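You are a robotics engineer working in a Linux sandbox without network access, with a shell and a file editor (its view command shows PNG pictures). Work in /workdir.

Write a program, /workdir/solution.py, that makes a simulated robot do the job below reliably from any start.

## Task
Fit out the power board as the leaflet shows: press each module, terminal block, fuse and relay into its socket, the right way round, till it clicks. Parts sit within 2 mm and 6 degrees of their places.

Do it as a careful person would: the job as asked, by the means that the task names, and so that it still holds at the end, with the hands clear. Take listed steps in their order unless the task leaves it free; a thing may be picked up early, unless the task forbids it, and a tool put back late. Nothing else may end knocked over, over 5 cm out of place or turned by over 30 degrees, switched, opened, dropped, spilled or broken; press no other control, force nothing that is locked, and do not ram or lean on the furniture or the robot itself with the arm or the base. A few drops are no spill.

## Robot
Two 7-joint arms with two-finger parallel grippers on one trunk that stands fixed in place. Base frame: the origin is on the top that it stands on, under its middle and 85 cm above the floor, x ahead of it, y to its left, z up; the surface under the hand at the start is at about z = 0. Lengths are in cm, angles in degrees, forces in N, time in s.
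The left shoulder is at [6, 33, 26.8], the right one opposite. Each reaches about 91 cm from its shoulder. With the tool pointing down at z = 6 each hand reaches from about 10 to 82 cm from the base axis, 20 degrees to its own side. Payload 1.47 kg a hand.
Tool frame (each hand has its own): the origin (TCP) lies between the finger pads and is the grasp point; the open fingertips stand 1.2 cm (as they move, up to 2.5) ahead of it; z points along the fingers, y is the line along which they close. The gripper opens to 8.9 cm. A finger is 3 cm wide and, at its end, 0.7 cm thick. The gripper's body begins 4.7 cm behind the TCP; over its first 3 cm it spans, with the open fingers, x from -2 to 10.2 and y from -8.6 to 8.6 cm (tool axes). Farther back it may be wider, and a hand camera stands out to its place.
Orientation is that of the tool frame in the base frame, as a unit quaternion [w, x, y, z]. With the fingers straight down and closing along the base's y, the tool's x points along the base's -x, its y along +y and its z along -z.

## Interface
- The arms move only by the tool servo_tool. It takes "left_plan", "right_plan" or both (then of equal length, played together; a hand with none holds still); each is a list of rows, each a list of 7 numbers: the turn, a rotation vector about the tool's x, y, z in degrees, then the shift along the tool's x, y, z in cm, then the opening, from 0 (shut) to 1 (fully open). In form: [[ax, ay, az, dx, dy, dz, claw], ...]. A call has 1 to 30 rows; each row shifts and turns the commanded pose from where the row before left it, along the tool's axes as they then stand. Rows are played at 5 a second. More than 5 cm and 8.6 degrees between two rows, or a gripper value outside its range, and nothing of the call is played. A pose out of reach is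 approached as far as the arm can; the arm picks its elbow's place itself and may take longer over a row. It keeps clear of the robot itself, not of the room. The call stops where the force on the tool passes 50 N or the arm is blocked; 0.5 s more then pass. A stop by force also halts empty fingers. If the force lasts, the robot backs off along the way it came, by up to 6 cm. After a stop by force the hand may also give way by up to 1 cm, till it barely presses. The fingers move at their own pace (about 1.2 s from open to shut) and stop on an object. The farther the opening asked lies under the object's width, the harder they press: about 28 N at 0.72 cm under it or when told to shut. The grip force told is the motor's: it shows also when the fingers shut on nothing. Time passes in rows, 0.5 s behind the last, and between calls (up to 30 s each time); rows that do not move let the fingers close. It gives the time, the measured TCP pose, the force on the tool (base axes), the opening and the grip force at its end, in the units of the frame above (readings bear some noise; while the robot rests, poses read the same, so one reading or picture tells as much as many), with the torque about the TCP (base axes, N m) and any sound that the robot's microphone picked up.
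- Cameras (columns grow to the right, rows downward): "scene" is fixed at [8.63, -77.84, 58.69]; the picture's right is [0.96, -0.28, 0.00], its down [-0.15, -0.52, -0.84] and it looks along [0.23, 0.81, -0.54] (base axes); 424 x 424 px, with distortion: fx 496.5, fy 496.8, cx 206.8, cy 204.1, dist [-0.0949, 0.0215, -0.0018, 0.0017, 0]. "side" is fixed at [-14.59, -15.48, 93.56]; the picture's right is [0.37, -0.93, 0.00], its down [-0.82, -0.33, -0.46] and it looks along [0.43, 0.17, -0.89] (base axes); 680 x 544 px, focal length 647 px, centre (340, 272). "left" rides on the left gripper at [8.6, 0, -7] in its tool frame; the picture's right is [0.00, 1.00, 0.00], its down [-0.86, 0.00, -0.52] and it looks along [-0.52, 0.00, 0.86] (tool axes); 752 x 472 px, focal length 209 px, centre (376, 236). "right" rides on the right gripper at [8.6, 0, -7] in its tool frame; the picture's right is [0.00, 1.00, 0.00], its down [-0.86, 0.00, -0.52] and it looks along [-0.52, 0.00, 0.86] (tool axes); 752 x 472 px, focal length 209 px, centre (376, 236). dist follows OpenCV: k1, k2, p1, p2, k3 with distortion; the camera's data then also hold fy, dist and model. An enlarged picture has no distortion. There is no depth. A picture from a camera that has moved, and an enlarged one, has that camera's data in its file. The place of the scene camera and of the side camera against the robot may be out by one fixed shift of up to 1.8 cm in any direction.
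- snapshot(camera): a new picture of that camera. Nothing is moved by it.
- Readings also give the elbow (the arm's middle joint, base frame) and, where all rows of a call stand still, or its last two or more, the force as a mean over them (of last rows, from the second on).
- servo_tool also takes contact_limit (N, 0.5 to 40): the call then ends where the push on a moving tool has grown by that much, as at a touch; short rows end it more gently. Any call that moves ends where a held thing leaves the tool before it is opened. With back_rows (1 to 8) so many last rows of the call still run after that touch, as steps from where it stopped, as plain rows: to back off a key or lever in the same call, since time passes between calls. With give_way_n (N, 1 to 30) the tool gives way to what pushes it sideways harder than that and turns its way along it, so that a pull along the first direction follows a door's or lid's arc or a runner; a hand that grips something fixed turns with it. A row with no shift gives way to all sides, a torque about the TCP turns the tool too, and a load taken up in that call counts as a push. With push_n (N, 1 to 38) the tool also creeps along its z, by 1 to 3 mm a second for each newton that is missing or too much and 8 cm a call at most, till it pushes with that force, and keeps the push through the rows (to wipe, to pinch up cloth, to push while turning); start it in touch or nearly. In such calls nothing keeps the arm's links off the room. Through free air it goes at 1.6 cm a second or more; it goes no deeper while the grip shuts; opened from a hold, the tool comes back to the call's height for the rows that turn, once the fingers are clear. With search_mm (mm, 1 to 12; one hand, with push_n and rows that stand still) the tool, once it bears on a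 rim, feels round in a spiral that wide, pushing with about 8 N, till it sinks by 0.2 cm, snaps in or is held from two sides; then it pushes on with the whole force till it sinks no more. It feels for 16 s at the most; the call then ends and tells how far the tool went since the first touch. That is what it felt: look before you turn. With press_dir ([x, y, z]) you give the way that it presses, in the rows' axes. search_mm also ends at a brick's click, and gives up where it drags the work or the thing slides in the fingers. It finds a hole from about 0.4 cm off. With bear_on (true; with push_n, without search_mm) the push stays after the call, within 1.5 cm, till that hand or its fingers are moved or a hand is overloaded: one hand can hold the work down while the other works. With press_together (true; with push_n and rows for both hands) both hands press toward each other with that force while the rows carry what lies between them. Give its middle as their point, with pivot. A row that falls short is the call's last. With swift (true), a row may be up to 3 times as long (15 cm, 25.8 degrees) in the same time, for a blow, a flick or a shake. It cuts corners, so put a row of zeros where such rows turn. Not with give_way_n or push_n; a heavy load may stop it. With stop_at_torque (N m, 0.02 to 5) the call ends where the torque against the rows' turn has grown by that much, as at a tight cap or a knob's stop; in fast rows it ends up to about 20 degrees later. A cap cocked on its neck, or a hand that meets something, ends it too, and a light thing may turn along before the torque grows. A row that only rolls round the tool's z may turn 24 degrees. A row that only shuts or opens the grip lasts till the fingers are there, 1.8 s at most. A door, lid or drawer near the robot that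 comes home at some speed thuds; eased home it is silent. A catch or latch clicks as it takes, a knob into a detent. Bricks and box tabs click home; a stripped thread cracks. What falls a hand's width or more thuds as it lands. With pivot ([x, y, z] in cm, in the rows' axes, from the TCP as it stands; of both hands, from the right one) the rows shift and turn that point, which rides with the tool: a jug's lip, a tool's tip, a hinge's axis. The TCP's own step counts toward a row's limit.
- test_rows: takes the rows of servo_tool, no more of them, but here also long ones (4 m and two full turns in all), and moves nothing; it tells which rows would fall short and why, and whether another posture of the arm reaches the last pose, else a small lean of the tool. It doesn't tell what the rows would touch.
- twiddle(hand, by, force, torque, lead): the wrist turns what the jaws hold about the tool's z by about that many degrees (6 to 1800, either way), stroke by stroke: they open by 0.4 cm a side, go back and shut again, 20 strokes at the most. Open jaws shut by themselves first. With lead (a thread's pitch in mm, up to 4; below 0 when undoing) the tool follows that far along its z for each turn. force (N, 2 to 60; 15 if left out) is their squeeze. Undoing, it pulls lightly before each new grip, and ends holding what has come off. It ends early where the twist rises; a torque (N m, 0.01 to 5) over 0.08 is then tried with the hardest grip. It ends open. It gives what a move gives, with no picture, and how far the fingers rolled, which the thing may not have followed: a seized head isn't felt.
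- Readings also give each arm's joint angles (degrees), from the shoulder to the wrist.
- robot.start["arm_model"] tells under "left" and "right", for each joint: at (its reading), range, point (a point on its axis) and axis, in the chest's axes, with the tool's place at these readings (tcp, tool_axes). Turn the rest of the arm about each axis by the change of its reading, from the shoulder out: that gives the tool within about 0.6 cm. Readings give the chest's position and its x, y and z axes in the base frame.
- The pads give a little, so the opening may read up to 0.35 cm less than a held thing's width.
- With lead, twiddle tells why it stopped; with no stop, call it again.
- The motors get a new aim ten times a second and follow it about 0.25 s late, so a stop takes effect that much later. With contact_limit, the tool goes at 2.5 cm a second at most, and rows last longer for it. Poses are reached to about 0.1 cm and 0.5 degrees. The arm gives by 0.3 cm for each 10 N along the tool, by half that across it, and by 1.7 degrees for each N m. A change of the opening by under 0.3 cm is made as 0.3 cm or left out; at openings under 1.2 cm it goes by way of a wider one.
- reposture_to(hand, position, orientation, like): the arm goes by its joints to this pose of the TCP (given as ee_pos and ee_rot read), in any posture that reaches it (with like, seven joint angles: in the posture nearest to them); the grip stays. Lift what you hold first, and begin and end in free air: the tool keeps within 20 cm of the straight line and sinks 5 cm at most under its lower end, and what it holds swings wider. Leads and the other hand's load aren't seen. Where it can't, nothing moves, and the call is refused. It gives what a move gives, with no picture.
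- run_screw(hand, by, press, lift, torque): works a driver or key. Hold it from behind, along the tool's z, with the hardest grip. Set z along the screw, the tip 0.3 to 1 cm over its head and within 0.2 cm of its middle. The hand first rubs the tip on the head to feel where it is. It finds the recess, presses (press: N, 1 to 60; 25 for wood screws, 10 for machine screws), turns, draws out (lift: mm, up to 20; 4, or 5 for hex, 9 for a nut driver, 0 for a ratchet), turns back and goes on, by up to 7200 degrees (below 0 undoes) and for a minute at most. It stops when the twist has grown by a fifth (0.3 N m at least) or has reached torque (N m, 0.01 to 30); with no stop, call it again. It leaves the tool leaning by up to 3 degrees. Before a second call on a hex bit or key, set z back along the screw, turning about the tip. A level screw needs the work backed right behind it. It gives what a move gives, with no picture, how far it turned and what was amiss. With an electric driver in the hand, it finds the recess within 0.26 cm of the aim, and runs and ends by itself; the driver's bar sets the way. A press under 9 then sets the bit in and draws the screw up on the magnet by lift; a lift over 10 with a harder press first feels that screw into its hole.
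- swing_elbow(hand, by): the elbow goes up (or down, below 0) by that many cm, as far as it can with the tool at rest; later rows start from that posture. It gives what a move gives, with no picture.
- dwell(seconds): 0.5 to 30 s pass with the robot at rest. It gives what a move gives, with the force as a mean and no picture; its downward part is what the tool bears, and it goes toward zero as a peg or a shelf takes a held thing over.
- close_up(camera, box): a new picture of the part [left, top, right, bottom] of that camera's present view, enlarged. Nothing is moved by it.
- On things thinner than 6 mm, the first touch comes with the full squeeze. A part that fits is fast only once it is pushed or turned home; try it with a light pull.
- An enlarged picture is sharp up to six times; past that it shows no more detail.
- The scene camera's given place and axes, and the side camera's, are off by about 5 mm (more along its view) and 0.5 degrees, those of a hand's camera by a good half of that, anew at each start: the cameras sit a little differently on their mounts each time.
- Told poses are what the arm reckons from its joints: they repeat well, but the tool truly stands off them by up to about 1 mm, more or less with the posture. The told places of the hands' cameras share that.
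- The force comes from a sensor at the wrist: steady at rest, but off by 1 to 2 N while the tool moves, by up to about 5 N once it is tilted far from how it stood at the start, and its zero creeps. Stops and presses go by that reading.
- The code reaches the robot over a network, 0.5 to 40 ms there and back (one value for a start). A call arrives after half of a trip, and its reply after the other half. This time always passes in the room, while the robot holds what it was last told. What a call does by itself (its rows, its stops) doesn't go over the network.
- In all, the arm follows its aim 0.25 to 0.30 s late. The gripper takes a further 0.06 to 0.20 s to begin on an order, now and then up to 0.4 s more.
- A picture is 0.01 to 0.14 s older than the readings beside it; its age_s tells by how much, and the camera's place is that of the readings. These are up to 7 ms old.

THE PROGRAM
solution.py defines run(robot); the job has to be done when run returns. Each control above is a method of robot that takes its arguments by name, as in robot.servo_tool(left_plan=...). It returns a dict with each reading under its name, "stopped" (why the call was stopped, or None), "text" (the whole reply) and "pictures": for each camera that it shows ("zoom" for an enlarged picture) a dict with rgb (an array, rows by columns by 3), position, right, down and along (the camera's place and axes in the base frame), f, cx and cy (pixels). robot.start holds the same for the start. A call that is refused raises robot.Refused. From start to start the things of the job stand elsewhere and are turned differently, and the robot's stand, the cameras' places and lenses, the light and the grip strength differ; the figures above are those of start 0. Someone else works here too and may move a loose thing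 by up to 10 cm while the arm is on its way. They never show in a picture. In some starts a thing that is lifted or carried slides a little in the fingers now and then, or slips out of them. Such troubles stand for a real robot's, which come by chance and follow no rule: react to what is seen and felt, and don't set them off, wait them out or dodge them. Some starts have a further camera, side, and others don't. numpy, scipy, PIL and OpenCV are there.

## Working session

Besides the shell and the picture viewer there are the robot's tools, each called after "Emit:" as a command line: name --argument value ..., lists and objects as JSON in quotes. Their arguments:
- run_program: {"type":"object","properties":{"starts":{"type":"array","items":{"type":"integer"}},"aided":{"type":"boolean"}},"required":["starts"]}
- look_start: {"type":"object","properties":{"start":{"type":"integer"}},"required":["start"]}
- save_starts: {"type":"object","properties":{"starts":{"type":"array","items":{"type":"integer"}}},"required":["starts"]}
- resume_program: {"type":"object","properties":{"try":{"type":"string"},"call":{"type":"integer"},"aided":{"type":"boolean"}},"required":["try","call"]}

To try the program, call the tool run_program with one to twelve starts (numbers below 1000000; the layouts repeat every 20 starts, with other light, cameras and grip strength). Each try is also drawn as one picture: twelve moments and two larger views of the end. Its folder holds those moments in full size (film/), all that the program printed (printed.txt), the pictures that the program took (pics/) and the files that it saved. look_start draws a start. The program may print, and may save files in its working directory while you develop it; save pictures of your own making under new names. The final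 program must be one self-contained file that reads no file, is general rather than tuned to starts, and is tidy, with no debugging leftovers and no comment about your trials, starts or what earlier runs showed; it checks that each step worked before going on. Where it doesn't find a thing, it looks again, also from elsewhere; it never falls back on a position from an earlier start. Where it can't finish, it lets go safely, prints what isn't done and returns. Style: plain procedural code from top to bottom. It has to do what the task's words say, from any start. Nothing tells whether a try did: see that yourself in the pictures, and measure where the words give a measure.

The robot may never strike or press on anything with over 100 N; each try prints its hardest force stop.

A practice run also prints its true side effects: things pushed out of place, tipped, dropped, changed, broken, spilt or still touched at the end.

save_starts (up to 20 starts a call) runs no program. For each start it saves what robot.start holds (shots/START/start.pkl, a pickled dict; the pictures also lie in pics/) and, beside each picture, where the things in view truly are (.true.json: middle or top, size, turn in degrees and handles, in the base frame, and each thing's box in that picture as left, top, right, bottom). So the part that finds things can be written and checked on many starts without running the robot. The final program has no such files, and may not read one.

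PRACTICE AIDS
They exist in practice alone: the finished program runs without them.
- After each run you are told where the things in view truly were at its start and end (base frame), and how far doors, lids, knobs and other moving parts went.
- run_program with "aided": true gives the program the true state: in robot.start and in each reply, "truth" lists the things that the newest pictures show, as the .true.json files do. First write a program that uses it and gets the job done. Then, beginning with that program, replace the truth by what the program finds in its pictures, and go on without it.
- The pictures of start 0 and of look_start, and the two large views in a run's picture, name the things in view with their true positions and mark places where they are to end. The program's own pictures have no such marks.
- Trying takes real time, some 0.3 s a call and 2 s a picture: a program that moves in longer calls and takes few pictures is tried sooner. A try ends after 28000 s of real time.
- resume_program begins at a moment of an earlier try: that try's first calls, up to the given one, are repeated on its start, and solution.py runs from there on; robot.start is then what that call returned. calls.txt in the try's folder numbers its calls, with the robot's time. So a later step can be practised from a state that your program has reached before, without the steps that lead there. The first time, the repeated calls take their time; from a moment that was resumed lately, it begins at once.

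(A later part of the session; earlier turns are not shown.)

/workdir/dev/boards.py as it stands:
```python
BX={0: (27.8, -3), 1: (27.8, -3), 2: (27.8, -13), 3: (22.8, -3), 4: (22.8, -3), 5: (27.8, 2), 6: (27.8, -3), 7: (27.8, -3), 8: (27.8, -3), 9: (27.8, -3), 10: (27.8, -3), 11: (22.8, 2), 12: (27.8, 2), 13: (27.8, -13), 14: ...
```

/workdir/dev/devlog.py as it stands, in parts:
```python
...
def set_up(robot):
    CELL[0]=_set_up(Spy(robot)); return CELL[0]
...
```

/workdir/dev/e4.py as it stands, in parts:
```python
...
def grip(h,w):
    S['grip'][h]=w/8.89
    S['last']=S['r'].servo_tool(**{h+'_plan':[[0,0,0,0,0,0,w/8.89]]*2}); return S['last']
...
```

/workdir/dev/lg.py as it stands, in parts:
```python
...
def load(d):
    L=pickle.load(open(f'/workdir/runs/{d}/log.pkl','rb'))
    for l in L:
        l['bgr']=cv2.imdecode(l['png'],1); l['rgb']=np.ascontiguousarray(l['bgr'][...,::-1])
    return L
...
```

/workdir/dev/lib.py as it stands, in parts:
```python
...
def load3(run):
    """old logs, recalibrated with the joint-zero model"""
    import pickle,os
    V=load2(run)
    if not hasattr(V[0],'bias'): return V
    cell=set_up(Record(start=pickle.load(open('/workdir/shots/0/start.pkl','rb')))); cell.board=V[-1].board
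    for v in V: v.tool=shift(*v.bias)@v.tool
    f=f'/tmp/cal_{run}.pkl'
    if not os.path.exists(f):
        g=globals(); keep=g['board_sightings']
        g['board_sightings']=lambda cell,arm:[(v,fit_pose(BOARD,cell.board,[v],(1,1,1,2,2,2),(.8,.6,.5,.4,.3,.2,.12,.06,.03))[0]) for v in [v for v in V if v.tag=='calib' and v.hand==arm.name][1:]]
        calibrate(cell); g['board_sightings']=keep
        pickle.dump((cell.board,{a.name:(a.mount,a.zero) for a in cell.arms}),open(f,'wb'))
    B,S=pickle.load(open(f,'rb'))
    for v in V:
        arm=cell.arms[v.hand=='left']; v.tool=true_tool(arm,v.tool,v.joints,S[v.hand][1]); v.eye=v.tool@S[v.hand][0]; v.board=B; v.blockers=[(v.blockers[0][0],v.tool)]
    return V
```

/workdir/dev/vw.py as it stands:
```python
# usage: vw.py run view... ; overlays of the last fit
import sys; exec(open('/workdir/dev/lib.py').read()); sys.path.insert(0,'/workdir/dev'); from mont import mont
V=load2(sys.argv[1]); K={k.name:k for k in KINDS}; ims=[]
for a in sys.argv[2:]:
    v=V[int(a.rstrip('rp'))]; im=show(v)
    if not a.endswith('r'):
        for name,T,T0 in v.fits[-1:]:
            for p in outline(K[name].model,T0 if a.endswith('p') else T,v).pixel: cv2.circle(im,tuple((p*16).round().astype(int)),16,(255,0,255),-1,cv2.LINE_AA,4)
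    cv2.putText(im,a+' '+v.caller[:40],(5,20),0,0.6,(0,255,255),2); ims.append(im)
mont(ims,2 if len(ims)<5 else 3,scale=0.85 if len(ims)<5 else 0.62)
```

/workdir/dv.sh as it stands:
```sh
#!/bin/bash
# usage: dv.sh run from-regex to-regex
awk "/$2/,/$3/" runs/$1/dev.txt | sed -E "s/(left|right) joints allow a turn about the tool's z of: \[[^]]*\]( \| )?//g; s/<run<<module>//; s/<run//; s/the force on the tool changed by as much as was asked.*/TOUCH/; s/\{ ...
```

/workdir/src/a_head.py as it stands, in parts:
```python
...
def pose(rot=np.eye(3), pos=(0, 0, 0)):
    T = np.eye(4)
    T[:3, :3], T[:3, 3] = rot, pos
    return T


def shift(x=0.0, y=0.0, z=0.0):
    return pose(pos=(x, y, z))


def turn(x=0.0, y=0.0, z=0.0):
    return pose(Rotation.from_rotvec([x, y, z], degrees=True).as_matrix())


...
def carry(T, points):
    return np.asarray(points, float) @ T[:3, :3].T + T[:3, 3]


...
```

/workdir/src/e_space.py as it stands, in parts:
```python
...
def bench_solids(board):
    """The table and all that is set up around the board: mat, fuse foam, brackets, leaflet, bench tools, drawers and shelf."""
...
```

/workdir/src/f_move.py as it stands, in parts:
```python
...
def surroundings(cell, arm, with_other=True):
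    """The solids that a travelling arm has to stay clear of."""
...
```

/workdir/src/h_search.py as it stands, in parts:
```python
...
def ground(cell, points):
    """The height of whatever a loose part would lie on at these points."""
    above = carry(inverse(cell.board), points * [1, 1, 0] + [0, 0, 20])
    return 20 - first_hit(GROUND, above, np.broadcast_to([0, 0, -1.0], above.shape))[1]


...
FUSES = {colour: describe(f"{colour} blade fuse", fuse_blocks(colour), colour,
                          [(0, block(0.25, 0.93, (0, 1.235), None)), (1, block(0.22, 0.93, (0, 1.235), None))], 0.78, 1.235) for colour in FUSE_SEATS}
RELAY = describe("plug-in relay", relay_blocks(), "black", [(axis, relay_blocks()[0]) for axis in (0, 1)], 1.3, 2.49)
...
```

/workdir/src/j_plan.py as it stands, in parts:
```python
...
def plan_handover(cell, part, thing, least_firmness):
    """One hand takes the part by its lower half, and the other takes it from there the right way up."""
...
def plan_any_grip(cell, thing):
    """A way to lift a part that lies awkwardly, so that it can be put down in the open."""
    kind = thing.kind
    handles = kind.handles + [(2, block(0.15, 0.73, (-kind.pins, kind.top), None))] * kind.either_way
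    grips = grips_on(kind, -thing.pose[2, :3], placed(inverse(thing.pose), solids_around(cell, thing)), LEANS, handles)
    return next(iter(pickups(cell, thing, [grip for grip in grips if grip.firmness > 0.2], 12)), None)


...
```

View /tmp/m.png

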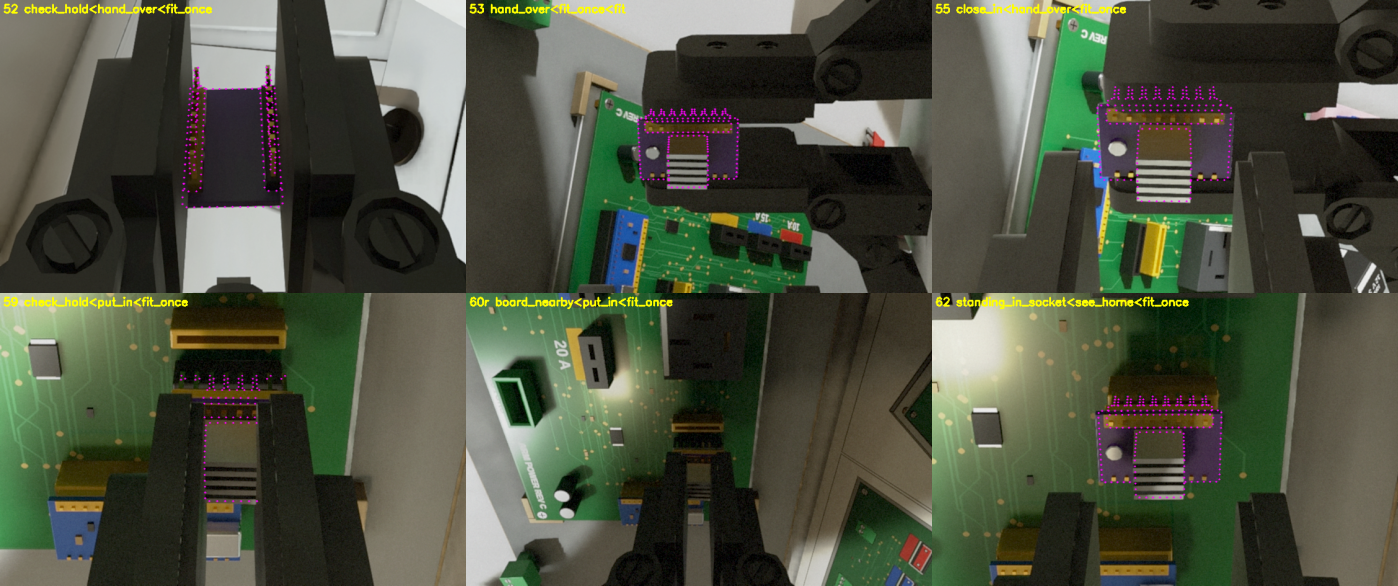

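```bash
cd /workdir && cat dev/ins.py dev/t_truth.py; python3 dev/ins.py 018_start41 018_start42 018_start43 018_start44 018_start45 018_start47 | cut -c1-210 | sort -k2,3 -s
```

```text
# compact insertion traces
import re,sys
for run in sys.argv[1:]:
    line=''
    for l in open(f'/workdir/runs/{run}/dev.txt'):
        if l.startswith('=====') and 'RESULT' not in l: print(line); line=l.split(' t ')[0][6:]+':'
        m=re.match(r'#(\d+) t[\d.]+ (\S+) [lr] .*?\[([^]]*)\] F \[([^]]*)\](.*)',l)
        if m and re.match('press|put_in|ease_off',m[2]):
            p=list(map(float,m[3].split())); f=list(map(float,m[4].split()))
            line+=' %s%.2f(%.0f,%.0f,%.0f)%s'%({'pre':'','put':'\n   P' if 'limit\': 8' in l else 'P','eas':'E'}[m[2][:3]],p[2],*f,'*' if 'heard' in l else '!' if 'stopped' in l else '')
        if 'board_nearby' in l: line+=' b'+re.sub(' +',' ',re.search(r'\[[^]]*\]',l)[0])
        if 'STANDING' in l: line+=' S'+re.sub(' +','',re.search(r'\[[^]]*\]|None',l)[0])
    print(line)
# true in-hand middle vs estimate, for each check_hold view (aided runs)
import sys; exec(open('/workdir/dev/lib.py').read())
import pickle
K={k.name:k for k in KINDS}
for run in sys.argv[1:]:
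  L=pickle.load(open(f'/workdir/runs/{run}/log.pkl','rb')); last=None
  for n,l in enumerate(L):
    if 'check_hold' not in l['caller'] or not l['fits'] or not l['truth']: continue
    name,R,T0=l['fits'][0]; th=l['truth']; th=th['things'] if isinstance(th,dict) else th
    c=[np.array(t['centre']) for t in th if t['name']==name]
    if not c: print(n,name,'not listed'); continue
    m=carry(R,K[name].middle); c=min(c,key=lambda c:np.linalg.norm(c-m)); A=l['tool'][:3,:3]
    e=(c-m)@A; p=(c-carry(T0,K[name].middle))@A
    if max(abs(e).max(),abs(p).max())>0.14: print(run[-7:],n,name,l['caller'][11:25],'true-est',e.round(2),'true-prior',p.round(2),'g',(-A[2]).round(2))






   P7.60(0,-0,0) b[ 0. -0.05 -0. ] P6.75(-0,0,-0) P6.44(0,-0,1)! 6.43(-0,-1,3) 6.33(-1,-1,7) 6.30(-1,-1,8) 6.28(-0,0,10) 6.16(-0,1,11) 6.10(-1,-1,14) 5.80(0,1,9)* E5.81(0,-0,0) b[ 0.01 -0.01 -0.01] S[-0.03,-0.0
   P6.96(0,-0,0) b[ 0. -0.01 0.04] P6.12(0,0,0) P5.23(0,0,1) 5.20(-1,2,7) 5.20(-2,4,10) 5.19(-2,3,12) 5.19(-1,2,14) 5.19(-1,2,13) 5.18(-1,2,15) 5.07(-1,4,17)* E5.08(0,0,1) b[ 0.02 -0. 0.03] S[-0.01,-0.02,0.14]
   P7.38(1,0,-0) b[ 0. -0.01 0.03] P6.47(1,0,0) P6.16(1,0,1)! 6.16(0,-0,2) 6.07(-0,-1,5) 6.05(-1,0,6) 6.04(-1,-3,11) 6.00(-1,-2,12) 6.00(-0,-3,13) 5.86(-1,-1,12) 5.85(-0,0,11) 5.82(1,-2,13) 5.80(-0,-1,13) 5.51(
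   P6.85(0,0,-0) b[ 0.01 -0. 0. ] P5.99(-0,0,-0) P5.64(-0,0,0)! 5.64(-1,1,3) 5.63(-2,4,8) 5.20(0,0,0) 5.14(0,0,1) 5.13(-1,2,5) 5.12(-1,2,7) 5.11(-1,4,12) 5.11(-3,2,13) 5.11(-1,3,13) 5.11(-1,2,15) 5.00(-1,3,15)*
   P7.69(0,0,0) b[ 0.01 -0.02 0. ] P6.83(0,0,0) P6.43(0,0,0)! 6.29(0,0,-0) 6.15(0,0,-0) 6.00(0,0,-0) 5.95(0,1,3) 5.94(-1,4,9) 5.94(-1,3,11) 5.93(0,4,13) 5.93(-0,3,14) 5.85(-0,2,14)* E5.85(0,0,1) b[ 0.03 -0.07 -
   P7.59(0,0,0) b[ 0.01 -0.04 0.06] P6.77(-0,0,-0) P6.40(0,0,1)! 6.39(-0,1,3) 6.35(-1,2,5) 6.34(-2,2,11) 6.34(-1,2,10) 6.33(-2,2,15) 6.13(-2,1,12) 5.81(-1,-0,10) 5.80(-2,1,13) 5.80(-1,2,15) 5.80(-2,2,20) 5.80(-
   P6.94(-0,-0,0) b[ 0.01 -0.01 0.04] P6.14(-0,0,0) P5.71(-0,0,1)! 5.69(-1,1,3) 5.37(-0,0,1) 5.24(-0,0,1) 5.20(-1,0,3) 5.19(-1,2,7) 5.18(-2,3,9) 5.17(-1,4,14) 5.17(-2,2,15) 5.04(-3,2,16)* E5.05(0,-0,1) b[ 0.02 
   P7.01(0,-0,-0) b[ 0.02 -0.03 0.02] P6.05(0,0,-0) P5.17(1,0,1)! 5.17(0,1,2) 5.15(-0,3,7) 5.15(-1,4,9) 5.14(-0,4,12) 5.14(-0,2,11) 5.14(-0,3,13) 5.13(-1,2,14) 5.13(0,2,13) 5.06(-0,2,14)* E5.07(1,-1,0) b[ 0.03 
   P8.54(1,1,-1) b[ 0.03 -0.01 -0.01] P7.63(0,1,-1) P7.22(0,0,-0)! 7.20(0,-1,2) 7.18(-0,-2,5) 7.18(-0,-2,8) 6.91(-1,-1,5) 6.85(-0,-1,7) 6.74(-0,-1,8) 6.70(-1,-2,10) 6.67(-2,-1,11) 6.65(-1,-1,13) 6.65(-1,-1,13) 
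   P8.03(-0,0,-0) b[ 0.03 -0.08 0.03] P7.18(-0,0,-0) P6.91(-1,-0,1)! 6.84(-1,1,3) 6.81(-1,1,4) 6.76(-0,1,6) 6.75(-1,2,9) 6.74(-1,3,11) 6.73(-2,2,12) 6.71(-2,3,14) 6.55(-0,2,13) 6.51(-1,1,14) 6.20(-0,-0,12)* E6.
   P7.37(0,-0,-0) b[ 0.03 -0.08 0.03] P6.46(-0,-1,-0) P6.12(-0,-0,1)! 6.12(-0,-1,2) 6.06(-1,-0,4) 6.05(-2,-2,8) 6.03(-1,-3,10) 6.01(-1,-4,12) 5.97(-1,-3,13) 5.97(-1,-3,13) 5.89(-1,-0,10) 5.80(-2,-2,13) 5.80(-2,
   P8.56(-0,-0,-0) b[ 0.03 -0.07 -0. ] P7.71(-0,-1,-0) P7.30(0,-1,0)! 7.29(-0,0,2) 7.29(-2,-2,7) 7.04(3,-0,2) 6.97(0,-1,5) 6.91(-0,-2,7) 6.79(-0,-2,8) 6.76(-1,-2,9) 6.71(-2,-3,12) 6.69(-2,-2,13) 6.68(-0,-2,13) 
   P8.42(-0,-1,0) b[ 0.03 -0.04 0.02] P7.58(-0,-0,-0) P7.02(-0,-1,0)! 6.98(-1,-3,2) 6.92(-1,-3,4) 6.87(-1,-2,5) 6.80(-2,-2,7) 6.75(-1,-4,9) 6.64(-2,-2,10) 6.61(-2,-3,11) 6.59(-2,-2,12) 6.61(-0,-2,12) 6.60(-1,-3
   P8.07(-0,0,-1) b[ 0.03 -0.02 0.03] P7.26(-0,-0,-1) P6.96(-1,-0,-0)! 6.92(-1,0,2) 6.91(-2,2,6) 6.90(-3,3,11) 6.90(-1,2,10) 6.77(-2,3,12) 6.67(-1,2,9) 6.64(-1,1,11) 6.57(-2,2,13) 6.33(-1,-2,7)* E6.33(-0,-0,-0)
   P8.46(1,-0,-1) b[ 0.03 -0.03 -0.01] P7.59(0,-0,-1) P7.04(0,-1,-0)! 7.00(0,-1,1) 6.92(-0,-1,3) 6.85(-1,-2,6) 6.74(-2,-3,8) 6.68(-0,-2,8) 6.65(-1,-3,10) 6.63(-1,-3,12) 6.62(-0,-1,11) 6.61(-0,-2,13) 6.60(-1,-1,
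   P8.54(0,-0,-0) b[ 0.04 -0.04 0.04] P7.69(0,-0,-0) P7.31(-0,-0,-0)! 7.30(-1,-0,2) 7.10(-0,-0,2) 7.04(-1,-1,4) 6.95(-1,-2,6) 6.92(-2,-0,8) 6.80(-0,-1,9) 6.77(-1,-2,10) 6.74(-1,-3,12) 6.73(-2,-1,12) 6.71(-2,-2,
   P8.43(1,-0,-0) b[ 0.04 -0.03 0. ] P7.59(1,-0,-1) P7.18(1,-0,0)! 7.18(0,-1,2) 7.18(-1,-0,6) 7.18(-0,-2,8) 7.18(-2,-4,13) 7.18(-0,-3,12) 7.18(-1,-1,13) 7.18(-1,-1,16) E7.18(1,-0,-0) 
   P9.44(-0,-0,-1) b[ 0.04 0.04 -0.01] P8.58(-1,-0,-1) P8.20(-1,0,-1)! 8.20(-1,0,2) 8.19(-2,2,6) 8.19(-1,2,7) 8.19(-2,2,11) 8.19(-2,2,11) 8.19(-3,2,13) E8.20(-0,0,-0) 
   P9.49(-0,-0,-1) b[ 0.04 0.03 -0.02] P8.53(-1,-0,-1) P8.22(-0,0,-0)! 8.20(-1,-1,1) 8.19(-2,2,6) 8.19(-2,1,8) 8.19(-3,2,12) 8.19(-1,1,11) 8.19(-2,2,13) E8.20(0,0,0) 
   P8.47(0,1,-1) b[ 0.05 -0.02 -0.02] P7.59(1,0,-0) P7.24(0,0,0)! 7.24(-0,-0,2) 7.23(0,-2,6) 7.23(-1,-1,7) 7.23(-2,-3,12) 7.23(-1,-2,11) 7.23(-1,-2,13) 7.23(-0,-2,14) E7.23(0,0,-1) 
   P8.53(1,-0,0) b[ 0.05 -0.02 -0.03] P7.65(0,-0,0) P7.11(-0,-1,2)! 7.10(-2,0,3) 7.02(-1,-1,5) 6.96(-2,-2,7) 6.87(-1,-2,9) 6.79(-0,-1,9) 6.76(-1,-1,10) 6.70(-1,-2,13) 6.67(-1,-2,14) 6.67(-1,-2,14) 6.67(-1,-2,15
   P8.46(0,0,0) b[ 0.05 -0.1 -0.02] P7.57(0,0,0) P7.06(-0,-0,0)! 7.02(-2,-2,3) 6.97(-1,-2,4) 6.89(-0,-1,5) 6.84(-2,-1,7) 6.71(-1,-2,8) 6.67(-1,-1,9) 6.67(-1,-2,11) 6.64(-2,-2,13) 6.63(-1,-2,13) 6.62(-1,-2,15) 6
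   P8.46(0,0,-1) b[ 0.06 0.02 -0.01] P7.58(0,0,-0) P7.21(0,0,-1)! 7.14(-0,-1,1) 7.03(-1,-2,3) 7.00(-1,-2,4) 6.96(-0,-2,5) 6.87(-1,-1,7) 6.78(-1,-1,8) 6.73(0,-1,8) 6.69(-1,-3,14) 6.69(-1,-3,14) 6.69(-0,-1,13) 6.
   P6.91(-0,-0,0) b[ 0.06 -0.1 0.02] P6.02(-0,-0,-0) P5.16(-0,0,0)! 5.15(-1,1,3) 5.13(-2,4,10) 5.12(-1,3,12) 5.11(-2,4,15) 5.01(-2,3,16)* E5.01(-1,0,0) b[ 0.07 -0.09 0.05] S[-0.01,-0.,0.11]
   P8.65(1,-0,0) b[ 0.07 -0.03 -0.02] P7.73(0,0,-0) P7.20(2,0,0)! 7.17(3,-2,2) 7.07(2,-1,4) 7.02(0,-2,6) 6.93(1,-2,8) 6.82(-1,-2,10) 6.80(-0,-1,10) 6.75(-1,-2,13) 6.75(-1,-2,13) 6.72(0,-1,14) 6.71(-1,-2,17) 6.6
   P7.47(-0,-0,-1) b[ 0.07 -0.03 0.02] P6.55(0,0,-0) P5.72(0,0,-0) 5.69(-1,2,6) 5.67(-1,3,10) 5.65(-2,5,14) 5.58(-3,5,18)* E5.58(1,2,1) b[ 0.06 -0.08 -0. ] S[-0.01,0.02,0.17]
   P8.06(0,-0,0) b[ 0.08 -0.06 -0.03] P7.12(0,-0,0) P6.34(0,-0,0)! 6.33(0,-1,2) 6.32(-1,-0,6) 6.31(-1,-1,9) 6.30(-0,-5,14) 6.30(-1,-2,13) 6.30(-1,-3,15) 6.21(-0,-2,16)* E6.22(1,0,1) b[ 0.08 -0.05 -0.03] S[-0.02
   P7.53(0,0,-0) b[ 0.08 -0.05 -0.01] P6.67(0,0,-0) P6.33(-0,-0,-0)! 6.25(-1,-0,0) 6.09(-0,0,-0) 5.94(-0,0,-0) 5.84(0,0,0) 5.82(-1,2,6) 5.81(-2,4,9) 5.81(-2,2,10) 5.79(-1,3,14) 5.79(-3,3,17) 5.69(-2,3,19)* E5.7
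   P8.09(0,-0,-0) b[ 0.08 -0.11 0.05] P7.27(0,-0,-0) P6.90(-1,0,0)! 6.88(-3,-1,2) 6.85(-2,1,6) 6.83(-1,3,11) 6.83(-2,4,14) 6.72(-0,2,13) 6.55(-0,2,13) 6.29(-1,-2,6)* E6.25(-1,-0,-0) b[ 0.08 -0.11 0.03] S[-0.01,
   P9.57(-1,-0,-1) b[ 0.08 -0.07 0. ] P8.76(-0,-0,-0) P8.21(-1,1,-0)! 8.17(-2,2,2) 8.07(-2,2,4) 7.95(-3,3,7) 7.92(-2,3,8) 7.81(-2,2,9) 7.76(-3,3,12) 7.75(-2,2,13) 7.72(-1,2,14) 7.66(-2,3,18) 7.62(-3,2,20) 7.28(
   P8.07(0,-0,0) b[ 0.08 -0.06 0.04] P7.23(0,0,0) P7.00(-0,0,0)! 6.93(-0,0,2) 6.82(-1,1,4) 6.79(0,-0,4) 6.77(-0,2,9) 6.73(-2,3,13) 6.59(-1,2,11) 6.56(-0,2,13) 6.54(-1,1,13) 6.25(0,-0,7)* E6.24(0,0,0) b[ 0.06 -0
   P6.92(0,-0,-0) b[ 0.09 -0.08 0.02] P6.01(0,-0,-0) P5.64(-0,0,-0)! 5.54(-0,0,0) 5.34(-0,0,-0) 5.22(-0,0,-0) 5.18(-0,-0,2) 5.17(-1,1,5) 5.16(-1,2,9) 5.15(-1,3,12) 5.14(-3,2,14) 5.06(-4,2,15)* E5.06(-0,-1,0) b[
   P8.12(-0,-0,0) b[ 0.11 -0.04 0.06] P7.28(0,-0,0) P6.98(-1,-0,1)! 6.93(-1,-0,3) 6.85(-2,0,5) 6.80(-1,1,8) 6.67(-1,1,9) 6.63(-2,0,11) 6.60(-2,2,13) 6.59(-1,0,14) 6.58(-1,-0,14) 6.28(0,-1,8)* E6.28(-0,-1,1) b[ 
   P6.92(0,-1,0) b[-0. -0. 0.03] P6.04(0,-1,1) P5.72(0,-1,1)! 5.72(-0,0,4) 5.71(-1,3,8) 5.30(0,-1,1) 5.18(0,-1,1) 5.14(0,-0,3) 5.11(0,1,8) 5.11(0,2,10) 5.10(-2,3,15) 5.10(-0,2,14) 5.09(1,2,15) 5.00(-1,1,15)* E5
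   P7.77(-0,0,-0) b[-0. -0.07 0.02] P6.99(-0,0,0) P6.61(-0,0,-0)! 6.61(-1,1,2) 6.57(-1,2,6) 6.57(-1,2,8) 6.57(-0,2,9) 6.53(-1,3,12) 6.53(-1,1,12) 6.53(-2,2,14) 6.51(-2,3,16) 6.51(-2,2,17) 6.51(-2,3,21) 6.51(-2,
   P7.18(0,0,-0) b[-0.01 -0.02 0.05] P6.23(0,0,-0) P6.07(-0,0,0)! 6.03(0,1,1) 5.95(-0,2,3) 5.90(-0,1,4) 5.87(0,1,6) 5.85(-0,2,8) 5.84(-1,3,10) 5.72(-1,2,10) 5.69(-1,3,12) 5.68(-1,2,12) 5.65(0,2,13) 5.65(-0,2,13
   P8.12(0,0,-0) b[-0.01 -0.02 -0.01] P7.16(0,0,-0) P6.69(0,-0,1)! 6.69(1,1,2) 6.62(-0,-0,5) 6.60(-0,-1,8) 6.58(0,-1,10) 6.40(-0,-2,12) 6.40(0,-1,12) 6.36(0,-1,13) 6.35(-0,-2,14) 6.07(1,-0,10)* E6.07(1,1,1) b[-
   P8.60(-0,0,-1) b[-0.01 -0.03 0.01] P7.72(-1,1,-1) P7.16(-0,1,0)! 7.16(-1,1,2) 7.07(-2,2,5) 7.05(-1,2,6) 6.94(-2,1,8) 6.87(-1,1,8) 6.82(-2,2,11) 6.80(-2,2,12) 6.77(-3,3,14) 6.75(-2,2,15) 6.71(-2,2,17) 6.68(-3
   P7.46(0,-0,0) b[-0.01 -0.1 0.03] P6.59(0,0,0) P6.26(0,0,1)! 6.26(0,0,2) 6.21(-0,-1,5) 6.20(-0,2,9) 6.16(-1,1,10) 6.12(1,2,12) 5.98(1,1,12) 5.96(-1,2,13) 5.96(1,1,13) 5.94(1,0,14) 5.94(1,0,14) 5.62(-1,0,10)* 
   P7.22(-0,0,0) b[-0.01 0.01 0.03] P6.40(0,0,-0) P6.02(0,0,1)! 6.02(-0,1,3) 5.98(0,0,4) 5.96(1,1,5) 5.93(-1,3,10) 5.90(-2,4,12) 5.88(-2,3,13) 5.88(-1,1,12) 5.76(-0,1,12) 5.75(-1,1,12) 5.72(-1,2,14) 5.72(0,0,13
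   P7.92(0,0,0) b[-0.01 0.02 -0.02] P7.02(0,0,0) P6.18(0,0,-0) 6.16(-0,-1,5) 6.15(0,-0,6) 6.14(-1,-2,11) 6.13(-1,-3,13) 6.13(-0,-1,12) 6.05(-1,-0,12)* E6.05(0,1,0) b[ 0.04 0.01 -0.03] S[0.03,0.,0.19]
   P7.64(-0,0,-0) b[-0.03 -0.09 0.06] P6.74(-0,0,-0) P6.50(-0,1,0)! 6.47(-0,1,2) 6.36(-0,2,4) 6.31(-1,3,7) 6.29(-0,3,10) 6.20(-0,3,10) 6.15(-1,2,13) 6.15(-1,2,13) 6.14(0,1,13) 5.84(1,-2,8)* E5.84(1,2,1) b[-0.02
   P7.15(0,0,1) b[-0.03 0.02 0.04] P6.30(0,-1,0) P5.96(0,-0,2)! 5.96(0,1,3) 5.87(1,-0,4) 5.85(-0,-0,6) 5.81(-1,1,10) 5.72(-1,2,11) 5.69(-0,2,12) 5.64(-1,3,14) 5.63(0,2,13) 5.63(-0,0,13) 5.61(-1,1,15) 5.59(0,1,1
   P7.71(-0,-0,0) b[-0.04 0.02 0.02] P6.86(-0,0,-0) P6.47(-0,0,0)! 6.45(-0,1,2) 6.37(-1,2,4) 6.34(-0,1,5) 6.28(-1,2,8) 6.25(-1,2,9) 6.14(-1,2,11) 6.14(-1,2,11) 6.11(-1,1,12) 6.09(-1,2,14) 6.08(-1,1,13) 6.06(-1,
   P8.00(0,0,0) b[-0.04 0.02 -0.01] P7.10(-0,0,1) P6.74(0,0,1)! 6.74(-1,-0,4) 6.71(-0,-0,8) 6.70(-2,-2,12) 6.69(-2,-1,14) 6.69(-2,-1,14) 6.68(-1,-0,16) 6.68(-2,-1,20) 6.67(-3,-2,25) 6.61(-2,-3,26) 6.48(-3,-1,27
   P7.19(-1,-0,-0) b[-0.05 -0.01 0.03] P6.26(-0,-0,-0) P6.08(0,0,0)! 6.07(-0,1,2) 5.96(-1,2,5) 5.94(-0,1,6) 5.92(-0,2,8) 5.91(-1,1,11) 5.90(-2,2,13) 5.90(-2,2,13) 5.75(-1,0,12) 5.74(-1,0,12) 5.70(-1,1,14) 5.70(
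   P7.13(-0,-0,-0) b[0. 0.07 0.01] P6.30(0,0,0) P6.03(0,-0,1)! 6.02(-0,1,3) 5.94(-0,1,5) 5.92(-0,1,6) 5.91(-1,3,10) 5.91(-2,2,11) 5.90(-2,2,13) 5.89(-1,1,12) 5.79(-1,1,12) 5.74(-1,1,13) 5.74(-1,1,13) 5.71(0,0,1
   P7.99(1,0,-0) b[0.02 0.04 0. ] P7.20(0,0,0) P6.90(0,0,1)! 6.89(0,-0,3) 6.77(-0,-1,6) 6.75(0,-0,7) 6.73(-1,-2,12) 6.72(-1,-2,12) 6.61(-1,-0,11) 6.56(-0,-1,13) 6.57(0,-0,13) 6.57(1,-0,13) 6.25(2,1,8)* E6.25(1,
   P7.42(0,0,-0) b[0.03 0.03 0. ] P6.57(1,1,-0) P6.34(-0,0,0)! 6.29(-0,0,1) 6.19(-0,0,3) 6.13(-2,0,6) 6.08(-0,-1,8) 6.08(-2,-2,11) 6.08(-1,-2,12) 6.08(-1,-2,12) 5.97(0,0,11) 5.93(-0,0,12) 5.89(-0,-0,13) 5.89(-0
   P7.14(0,0,-0) b[0.03 0.05 0.02] P6.36(0,-0,-0) P6.08(0,0,0)! 6.06(-0,1,2) 6.01(-1,0,4) 5.96(-1,2,6) 5.96(-1,2,8) 5.90(-2,3,13) 5.90(-2,2,12) 5.89(-2,3,14) 5.77(-1,0,12) 5.72(-1,1,15) 5.43(0,-1,11)* E5.43(0,-
   P8.01(0,-0,0) b[0.05 0.02 0.03] P7.21(-0,-0,0) P6.88(-0,-0,1)! 6.83(-0,-1,3) 6.82(-1,0,5) 6.73(-1,1,8) 6.73(-2,0,10) 6.72(-2,2,14) 6.71(-1,1,13) 6.58(0,1,12) 6.56(-2,0,13) 6.53(-0,2,14) 6.21(1,-0,10)* E6.22(
   P9.42(-0,-0,-1) b[0.05 0.03 0. ] P8.56(-0,-0,-1) P8.21(-0,-0,-1)! 8.20(-1,1,2) 8.20(-2,2,6) 8.20(-2,2,7) 8.20(-1,2,11) 8.20(-1,2,11) 8.20(-2,1,12) 8.20(-1,2,14) E8.20(-0,0,-0) 
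   P9.45(-0,-0,-1) b[0.06 0.02 0. ] P8.58(-0,0,-1) P7.98(-1,0,-0)! 7.97(-1,1,2) 7.88(-1,2,5) 7.86(-1,1,5) 7.78(-2,2,8) 7.67(-1,2,7) 7.63(-1,3,10) 7.63(-2,3,11) 7.59(-1,2,12) 7.59(-1,1,12) 7.56(-2,1,14) 7.55(-2,
   P7.99(0,-1,1) b[0.09 0.06 0.02] P7.11(0,-1,1) P6.95(-0,-1,2)! 6.94(-2,-1,3) 6.91(-1,1,6) 6.90(-1,2,11) 6.90(-1,3,14) 6.87(-2,2,14) 6.87(-2,2,14) 6.78(-0,2,14) 6.77(-0,0,13) 6.60(-0,0,13) 6.58(-0,0,13) 6.54(-
red blade fuse:
blue blade fuse: 
yellow blade fuse: 
red blade fuse:
red blade fuse: 
blue blade fuse:
yellow blade fuse: 
blue blade fuse:
red blade fuse: 
blue blade fuse:
yellow blade fuse:
blue blade fuse:
yellow blade fuse:
red blade fuse:
blue blade fuse:
yellow blade fuse: 
red blade fuse:
blue blade fuse:
red blade fuse: 
blue blade fuse: 
yellow blade fuse: 
red blade fuse: 
blue blade fuse: 
yellow blade fuse: 
driver module:
controller module: 
driver module: 
controller module: 
driver module: 
controller module: 
driver module: 
controller module: 
driver module: 
controller module: 
driver module: 
controller module: 
driver module: 
plug-in relay: 
plug-in relay: 
plug-in relay: 
plug-in relay: 
plug-in relay: 
plug-in relay: 
plug-in relay: 
plug-in relay: 
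plug-in relay: 
plug-in relay: 
plug-in relay: 
plug-in relay: 
large terminal block: 
small terminal block: 
large terminal block: 
small terminal block: 
large terminal block: 
small terminal block: 
large terminal block: 
small terminal block: 
large terminal block: 
small terminal block: 
large terminal block: 
small terminal block: 
```

```bash
cd /workdir && python3 dev/t_truth.py 018_start47 018_start45 018_start42 018_start43 018_start44 018_start41 | cut -c1-150 | head -50; grep -c . /dev/null; for r in 41 42 43 44 45 47; do python3 dev/ins.py 018_start$r | awk -v r=$r '/:/{name=$0;n=0} /^   P/{n++; if(n==2) print r,name,"retrial"}'; done
```

```text
start47 25 controller module put_in<fit_onc true-est [ 0.08 -0.15 -0.01] true-prior [ 0.08 -0.15 -0.  ] g [-0. -0.  1.]
start47 51 driver module pick_up<fit_on true-est [-0.13  0.13  0.14] true-prior [-0.04  0.14 -0.06] g [-0.57  0.    0.82]
start47 52 driver module hand_over<fit_ true-est [-0.21 -0.02  0.16] true-prior [-0.21 -0.02  0.17] g [0.59 0.31 0.74]
start47 56 driver module hand_over<fit_ true-est [ 0.13 -0.04 -0.17] true-prior [ 0.14 -0.01 -0.16] g [-0.32 -0.73  0.6 ]
start47 57 driver module put_in<fit_onc true-est [ 0.12 -0.03 -0.16] true-prior [ 0.13 -0.03 -0.16] g [-0.32 -0.73  0.6 ]
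start47 283 plug-in relay put_in<fit_onc true-est [ 0.15  0.01 -0.02] true-prior [ 0.14  0.   -0.03] g [-0.  0.  1.]
start47 288 plug-in relay put_in<fit_onc true-est [ 0.18  0.01 -0.07] true-prior [ 0.18  0.01 -0.07] g [-0.01 -0.01  1.  ]
start47 290 plug-in relay put_in<fit_onc true-est [ 0.17  0.03 -0.04] true-prior [ 0.16  0.03 -0.04] g [-0.01 -0.01  1.  ]
start45 152 plug-in relay put_in<fit_onc true-est [ 0.11 -0.02 -0.16] true-prior [ 0.1  -0.02 -0.15] g [ 0.07 -0.    1.  ]
start42 89 red blade fuse put_in<fit_onc true-est [-0.03  0.01  0.16] true-prior [-0.03  0.02  0.16] g [0.   0.01 1.  ]
start42 133 yellow blade fuse hand_over<fit_ true-est [0.05 0.04 0.16] true-prior [0.05 0.03 0.16] g [ 0.42 -0.38  0.82]
start43 29 driver module pick_up<fit_on true-est [ 0.13  0.2  -0.16] true-prior [ 0.09  0.15 -0.19] g [ 0.57 -0.    0.82]
start43 30 driver module hand_over<fit_ true-est [ 0.07 -0.08 -0.2 ] true-prior [ 0.04 -0.08 -0.23] g [-0.19 -0.6   0.78]
start43 34 driver module hand_over<fit_ true-est [ 0.04  0.02 -0.15] true-prior [ 0.03  0.03 -0.16] g [-0.78  0.6   0.15]
start43 35 driver module put_in<fit_onc true-est [ 0.07  0.02 -0.12] true-prior [ 0.04  0.02 -0.14] g [-0.78  0.6   0.15]
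start43 36 driver module put_in<fit_onc true-est [ 0.12  0.01 -0.22] true-prior [ 0.12  0.03 -0.22] g [ 0.02 -0.01  1.  ]
start43 37 driver module put_in<fit_onc true-est [ 0.04 -0.01 -0.16] true-prior [ 0.04 -0.01 -0.16] g [ 0.02 -0.01  1.  ]
start43 57 small terminal block pick_up<fit_on true-est [-0.16 -0.03 -0.03] true-prior [-0.17 -0.01 -0.04] g [-0.71 -0.01  0.71]
start43 73 red blade fuse pick_up<fit_on true-est [-0.01 -0.15  0.02] true-prior [-0.05 -0.16 -0.02] g [-0. -0.  1.]
start43 85 red blade fuse put_in<fit_onc true-est [-0.17  0.07  0.1 ] true-prior [-0.18  0.06  0.09] g [ 0. -0.  1.]
start43 86 red blade fuse put_in<fit_onc true-est [-0.06  0.07  0.16] true-prior [-0.07  0.06  0.16] g [-0.  0.  1.]
start43 139 plug-in relay pick_up<fit_on true-est [ 0.18  0.06 -0.11] true-prior [ 0.1   0.06 -0.04] g [-0. -0.  1.]
start43 140 plug-in relay put_in<fit_onc true-est [ 0.2   0.05 -0.11] true-prior [ 0.18  0.06 -0.1 ] g [-0. -0.  1.]
start43 153 plug-in relay put_in<fit_onc true-est [ 0.17 -0.09 -0.08] true-prior [ 0.07 -0.08 -0.  ] g [0.01 0.01 1.  ]
start41 24 controller module put_in<fit_onc true-est [0.06 0.04 0.17] true-prior [0.05 0.04 0.16] g [-0.  0.  1.]
start41 35 driver module put_in<fit_onc true-est [ 0.15  0.05 -0.07] true-prior [0.03 0.03 0.08] g [ 0.01 -0.    1.  ]
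start41 67 small terminal block hand_over<fit_ true-est [-0.1   0.01  0.02] true-prior [-0.14  0.02 -0.03] g [-0.08  0.94  0.32]
start41 140 yellow blade fuse put_in<fit_onc true-est [-0.06  0.07  0.18] true-prior [-0.06  0.05  0.18] g [ 0. -0.  1.]
0
41 plug-in relay:  retrial
44 driver module:  retrial
47 plug-in relay:  retrial
47 plug-in relay:  retrial
```

```bash
cd /workdir && python3 dev/vw.py 018_start47 279 280 283 288; ./dv.sh 018_start47 "===== plug-in relay" "RESULT" 170 | grep -E "PLAN|track|grasp|RESULT" | head -24
```

```text
PLAN plan_direct right ax0 w2.78/4.0 f0.98 tip [0. 0. 0.33] z [ 0. 0. -1.] cost -28.5 0.8s
 track track<close_in v [261] sup 0.54 d(tool) [-0.01 0.06 -0. ] [0. 0. 0.]
 track track<close_in v [261, 262] sup 0.50 d(tool) [-0.02 0. 0.01] [0. 0. 0.]
#1074 t1636.0 grasp<pick_up<fit_once r cl3 [32.63 11.75 4.76] F [ 0.6 -0.5 -0.2] w 3.96 g 0.0 
#1075 t1637.4 set_fingers<grasp<pick_up r [32.63 11.75 4.75] F [ 0.7 -0.3 -0.2] w 2.81 g 27.8 
 track track<seen_in_hand v [263] sup 0.22 d(tool) [-0.03 -0.01 -0.03] [-0.07 0.11 0.07]
 track track<seen_in_hand v [264] sup 0.24 d(tool) [-0. -0. -0.] [-0. 0.05 0.12]
 track track<seen_in_hand v [265] sup 0.21 d(tool) [-0.02 -0. 0.02] [-0. -0.01 0.17]
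 track track<seen_in_hand v [266] sup 0.22 d(tool) [-0. -0. 0.] [ 0.08 -0.4 0.02]
 track track<seen_in_hand v [268] sup 0.22 d(tool) [ 0. 0. -0.] [ 0.05 0.25 -0.03]
 track track<standing_in_socket v [271] sup 0.31 d(tool) [-0.03 -0. 0.03] [-0.05 0.34 -0.26]
 track track<standing_in_socket v [271] sup 0.31 d(tool) [0.01 0.01 0.72] [-0.2 -0.03 -0.31]
===== RESULT plug-in relay True
PLAN plan_direct none 0.4s
PLAN plan_handover right ax1 w2.78/4.0 f0.93 tip [-0.72 0. 0.42] z [-0.91 0. 0.42] cost -37.0 1.9s 
 track track<close_in v [274] sup 0.52 d(tool) [-0.08 -0.03 -0.02] [0. 0. 0.]
 track track<close_in v [274, 275] sup 0.40 d(tool) [ 0. -0. -0.] [0. 0. 0.]
#1141 t1700.4 grasp<pick_up<fit_once r cl3 [36.83 25.6 3.18] F [ 0.3 0.2 -0.5] w 4.0 g 0.1 
#1142 t1702.9 grasp<pick_up<fit_once r cl2 [37.01 25.64 2.81] F [ 0.3 0.3 -0.7] w 4.0 g 0.1 stopped in row 9 (right hand): TOUCH
#1143 t1704.1 set_fingers<grasp<pick_up r [36.98 25.68 2.89] F [0. 0.7 1. ] w 2.81 g 28.4 
 track track<seen_in_hand v [276] sup 0.36 d(tool) [-0.06 -0.01 -0.02] [-0.07 -1.05 0.11]
 track track<seen_in_hand v [277] sup 0.30 d(tool) [-0.03 0. -0.02] [-0. 1.39 -0.04]
 track track<hand_over v [278] sup 0.49 d(tool) [-0.11 -0.05 0.03] [ 0. 0. -0.]
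 track track<close_in v [279] sup 0.50 d(tool) [0.01 0. 0.03] [ 0. 0. -0.]
```

View /tmp/m.png

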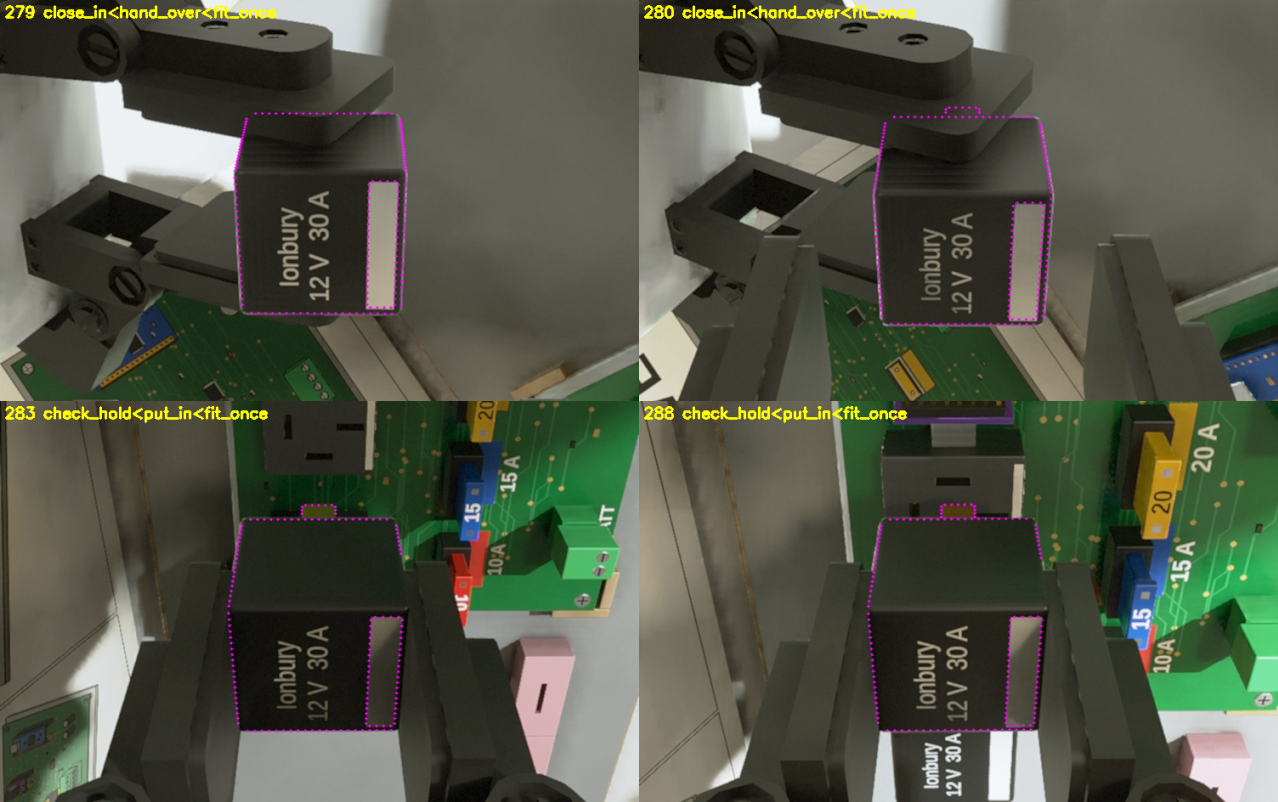

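```bash
cd /workdir
cat tr.py | head -30; ls /tmp/poses* /tmp/cal_* 2>/dev/null | wc -l; python3 - <<'EOF'
import json,glob
for k in range(20):
    T={}
    for f in glob.glob(f'/workdir/shots/{k}/pics/*.true.json'):
        d=json.load(open(f)); d=d['things'] if isinstance(d,dict) else d
        for t in d:
            if 'blade fuse' in t['name'] and 'spare' not in t['name']: T[t['name']]=t
    if k==0: print(list(T.values())[0])
    print(k,' | '.join(f"{n[:3]} {t['centre']} {t.get('turn',t.get('yaw'))}" for n,t in sorted(T.items())))
EOF
```

```text
import json,glob,pickle,sys
PARTS=['plug-in relay','red blade fuse','blue blade fuse','yellow blade fuse','small terminal block','large terminal block','driver module','controller module']
def truth(i):
    out={}
    for f in glob.glob(f'shots/{i}/pics/*.true.json'):
        for t in json.load(open(f))['things']:
            out[(t['name'],tuple(t['centre']))]=t
    return list(out.values())
if __name__=='__main__':
  for i in range(20):
    s=pickle.load(open(f'shots/{i}/start.pkl','rb'))
    print('---',i,s['left_ee_pos'],s['right_ee_pos'],s['chest position'],[k for k in s if isinstance(s[k],dict)])
    for t in sorted(truth(i),key=lambda t:t['name']):
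        if 'drawer' in t['name']: continue
        print('  ',t['name'],t['centre'],t.get('size'),t.get('yaw'),t.get('tilt'),t.get('foot_top_z'))
20
{'name': 'red blade fuse', 'centre': [17.0, 11.9, 0.9], 'size': [1.9, 0.5, 1.9], 'yaw': -111.0, 'tilt': 180, 'foot_top_z': [0.0, 1.9]}
0 blu [19.7, 10.1, 1.1] 24.0 | red [17.0, 11.9, 0.9] -111.0 | yel [24.4, 18.0, 1.6] -95.0
1 blu [23.0, 10.6, 2.2] -90.0 | red [25.4, 17.1, 1.1] -14.0 | yel [25.0, 28.3, 0.2] 28.0
2 blu [17.5, 0.2, 0.2] 154.0 | red [23.0, 4.8, 2.2] -90.0 | yel [18.8, 13.1, 0.2] -171.0
3 blu [5.1, 7.3, 0.2] -39.0 | red [20.1, 12.8, 1.1] 61.0 | yel [17.5, 24.1, 0.2] -91.0
4 blu [11.5, 7.7, 0.2] 38.0 | red [20.5, 15.2, 1.1] -16.0 | yel [14.2, 23.9, 0.2] -118.0
5 blu [23.0, 15.6, 2.2] -90.0 | red [23.0, 19.8, 2.2] -90.0 | yel [25.1, 25.7, 1.1] -166.0
6 blu [23.0, 10.6, 2.2] -90.0 | red [24.5, 15.2, 1.6] -93.0 | yel [18.1, 23.0, 0.2] -173.0
7 blu [23.0, 10.6, 2.2] -90.0 | red [17.6, 14.7, 0.6] 142.0 | yel [24.9, 17.5, 1.1] 2.0
8 blu [17.5, 12.1, 0.2] -74.0 | red [25.2, 15.2, 1.1] -76.0 | yel [19.5, 27.5, 0.2] 154.0
9 blu [19.1, 9.8, 1.1] -35.0 | red [16.3, 15.8, 0.2] -98.0 | yel [21.9, 29.1, 0.2] 26.0
10 blu [17.8, 9.1, 0.9] -87.0 | red [26.1, 11.3, 1.1] -37.0 | yel [19.2, 19.5, 1.1] 120.0
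11 blu [15.7, 14.1, 1.1] -5.0 | red [20.1, 19.3, 1.1] -177.0 | yel [17.5, 28.9, 0.2] 62.0
12 blu [17.5, 14.3, 0.2] 116.0 | red [18.3, 18.4, 0.8] -1.0 | yel [23.3, 31.7, 0.2] 105.0
13 blu [23.0, 0.6, 2.2] -90.0 | red [23.0, 4.8, 2.2] -90.0 | yel [18.8, 14.9, 0.2] -151.0
14 blu [17.0, 13.5, 0.2] -62.0 | red [20.7, 17.0, 1.1] 89.0 | yel [24.7, 24.4, 0.2] -25.0
15 blu [23.0, 10.6, 2.2] -90.0 | red [16.0, 12.9, 0.2] -26.0 | yel [17.4, 17.0, 0.2] -180.0
16 blu [17.9, 10.4, 0.6] -104.0 | red [19.7, 11.2, 1.8] 82.0 | yel [11.1, 24.2, 0.2] 37.0
17 blu [18.4, -2.9, 0.9] -91.0 | red [23.0, 4.8, 2.2] -90.0 | yel [22.2, 17.4, 0.2] -158.0
18 blu [14.2, 4.5, 1.1] -157.0 | red [21.0, 8.8, 1.1] 107.0 | yel [16.3, 18.0, 0.2] -178.0
19 blu [20.1, 7.4, 1.1] 57.0 | red [12.9, 10.4, 0.6] 90.0 | yel [21.4, 20.2, 0.2] -57.0
```

```bash
cd /workdir/dev && cat > fcases.py <<'EOF'
from lib import *
import pickle,time,sys,json
from multiprocessing import Pool
from boards import BX
START=pickle.load(open('/workdir/shots/0/start.pkl','rb'))
def things(k):
    T={}
    for f in glob.glob(f'/workdir/shots/{k}/pics/*.true.json'):
        for t in json.load(open(f))['things']: T[(t['name'],tuple(t['centre']))]=t
    return list(T.values())
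def flat(cell,kind,xy,yaw):
    R=turn(z=yaw+90)@turn(y=90); T=shift(*np.r_[xy,0]-carry(R,kind.middle))@R
    c=carry(T,kind.corners); return shift(z=ground(cell,np.array([[*xy,0.]]))[0]-c[:,2].min())@T
def mk(k,colour,flip):
    cell=set_up(Record(start=START)); cell.board=shift(*BX[k],2.08); cell.bench=bench_solids(cell.board); me=None
    order=list(FUSES)
    for p in cell.parts: p.fitted=p.kind is not RELAY and not any(p.kind is FUSES[c] for c in order[order.index(colour):])
    for t in things(k):
        c=np.array(t['centre'])
        if t['name']=='plug-in relay': cell.loose.append(Record(kind=RELAY,pose=shift(*c-RELAY.middle)@turn(z=t['yaw']),score=12))
        for col in order[order.index(colour):]:
            if t['name']==col+' blade fuse':
                K=FUSES[col]; P=shift(*c-K.middle) if c[2]==2.2 else flat(cell,K,c[:2],t['yaw']+180*flip)
                cell.loose.append(Record(kind=K,pose=P,score=9))
                if col==colour: me=cell.loose[-1] if c[2] in(.2,1.1) else None
    return cell,me,next(p for p in cell.parts if p.kind is FUSES[colour])
def gs(g): return f"ax{abs(g.pose[:3,1]).argmax()} f{g.firmness:.2f}"
CASES=[(k,c,f) for k in range(20) for c in FUSES for f in (0,1)]
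EOF
cat > t_f1.py <<'EOF'
from fcases import *
def job(a):
    cell,me,part=mk(*a)
    if me is None: return None
    h=plan_handover(cell,part,me,0.2); g=None if h else plan_any_grip(cell,me)
    return 'H%.2f'%h.grip.firmness if h else 'G%.2f'%g.grip.firmness if g else '----'
if __name__=='__main__':
    R=dict(zip(CASES,Pool(2).map(job,CASES)))
    for k in range(20): print(k,BX[k],' | '.join(f"{c[:3]} {R[k,c,0]} {R[k,c,1]}" for c in FUSES if R[k,c,0]))
EOF
export OMP_NUM_THREADS=1 OPENBLAS_NUM_THREADS=1; time python3 t_f1.py
```

```text
0 (27.8, -3) blu G0.59 H0.33
1 (27.8, -3) red G0.58 G0.58 | yel H0.38 H0.25
2 (27.8, -13) blu G0.39 G0.39 | yel H0.38 G0.64
3 (22.8, -3) red H0.33 G0.55 | blu G0.32 G0.20 | yel G0.58 G0.58
4 (22.8, -3) red G0.58 G0.58 | blu G0.38 G0.34 | yel G0.24 G0.32
5 (27.8, 2) yel G0.58 G0.58
6 (27.8, -3) yel H0.38 G0.64
7 (27.8, -3) yel G0.58 G0.58
8 (27.8, -3) red G0.64 H0.38 | blu H0.38 G0.63 | yel H0.38 H0.38
9 (27.8, -3) red H0.38 G0.64 | blu H0.38 G0.64 | yel H0.38 G0.64
10 (27.8, -3) red G0.58 G0.58 | yel G0.64 H0.38
11 (22.8, 2) red G0.34 G0.34 | blu G0.55 G0.55 | yel ---- ----
12 (27.8, 2) blu G0.55 H0.30 | yel H0.38 H0.38
13 (27.8, -13) yel H0.38 G0.64
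14 (27.8, -3) red G0.64 H0.38 | blu H0.38 G0.63 | yel G0.64 H0.38
15 (27.8, -3) red H0.38 G0.63 | yel G0.58 G0.58
16 (27.8, -3) yel G0.20 G0.20
17 (27.8, -13) yel H0.38 H0.38
18 (22.8, -8) red H0.38 G0.64 | blu G0.58 G0.58 | yel H0.38 G0.64
19 (22.8, -8) blu H0.23 G0.52 | yel G0.64 H0.33
real	1m4.354s
user	1m43.346s
sys	0m5.060s
```

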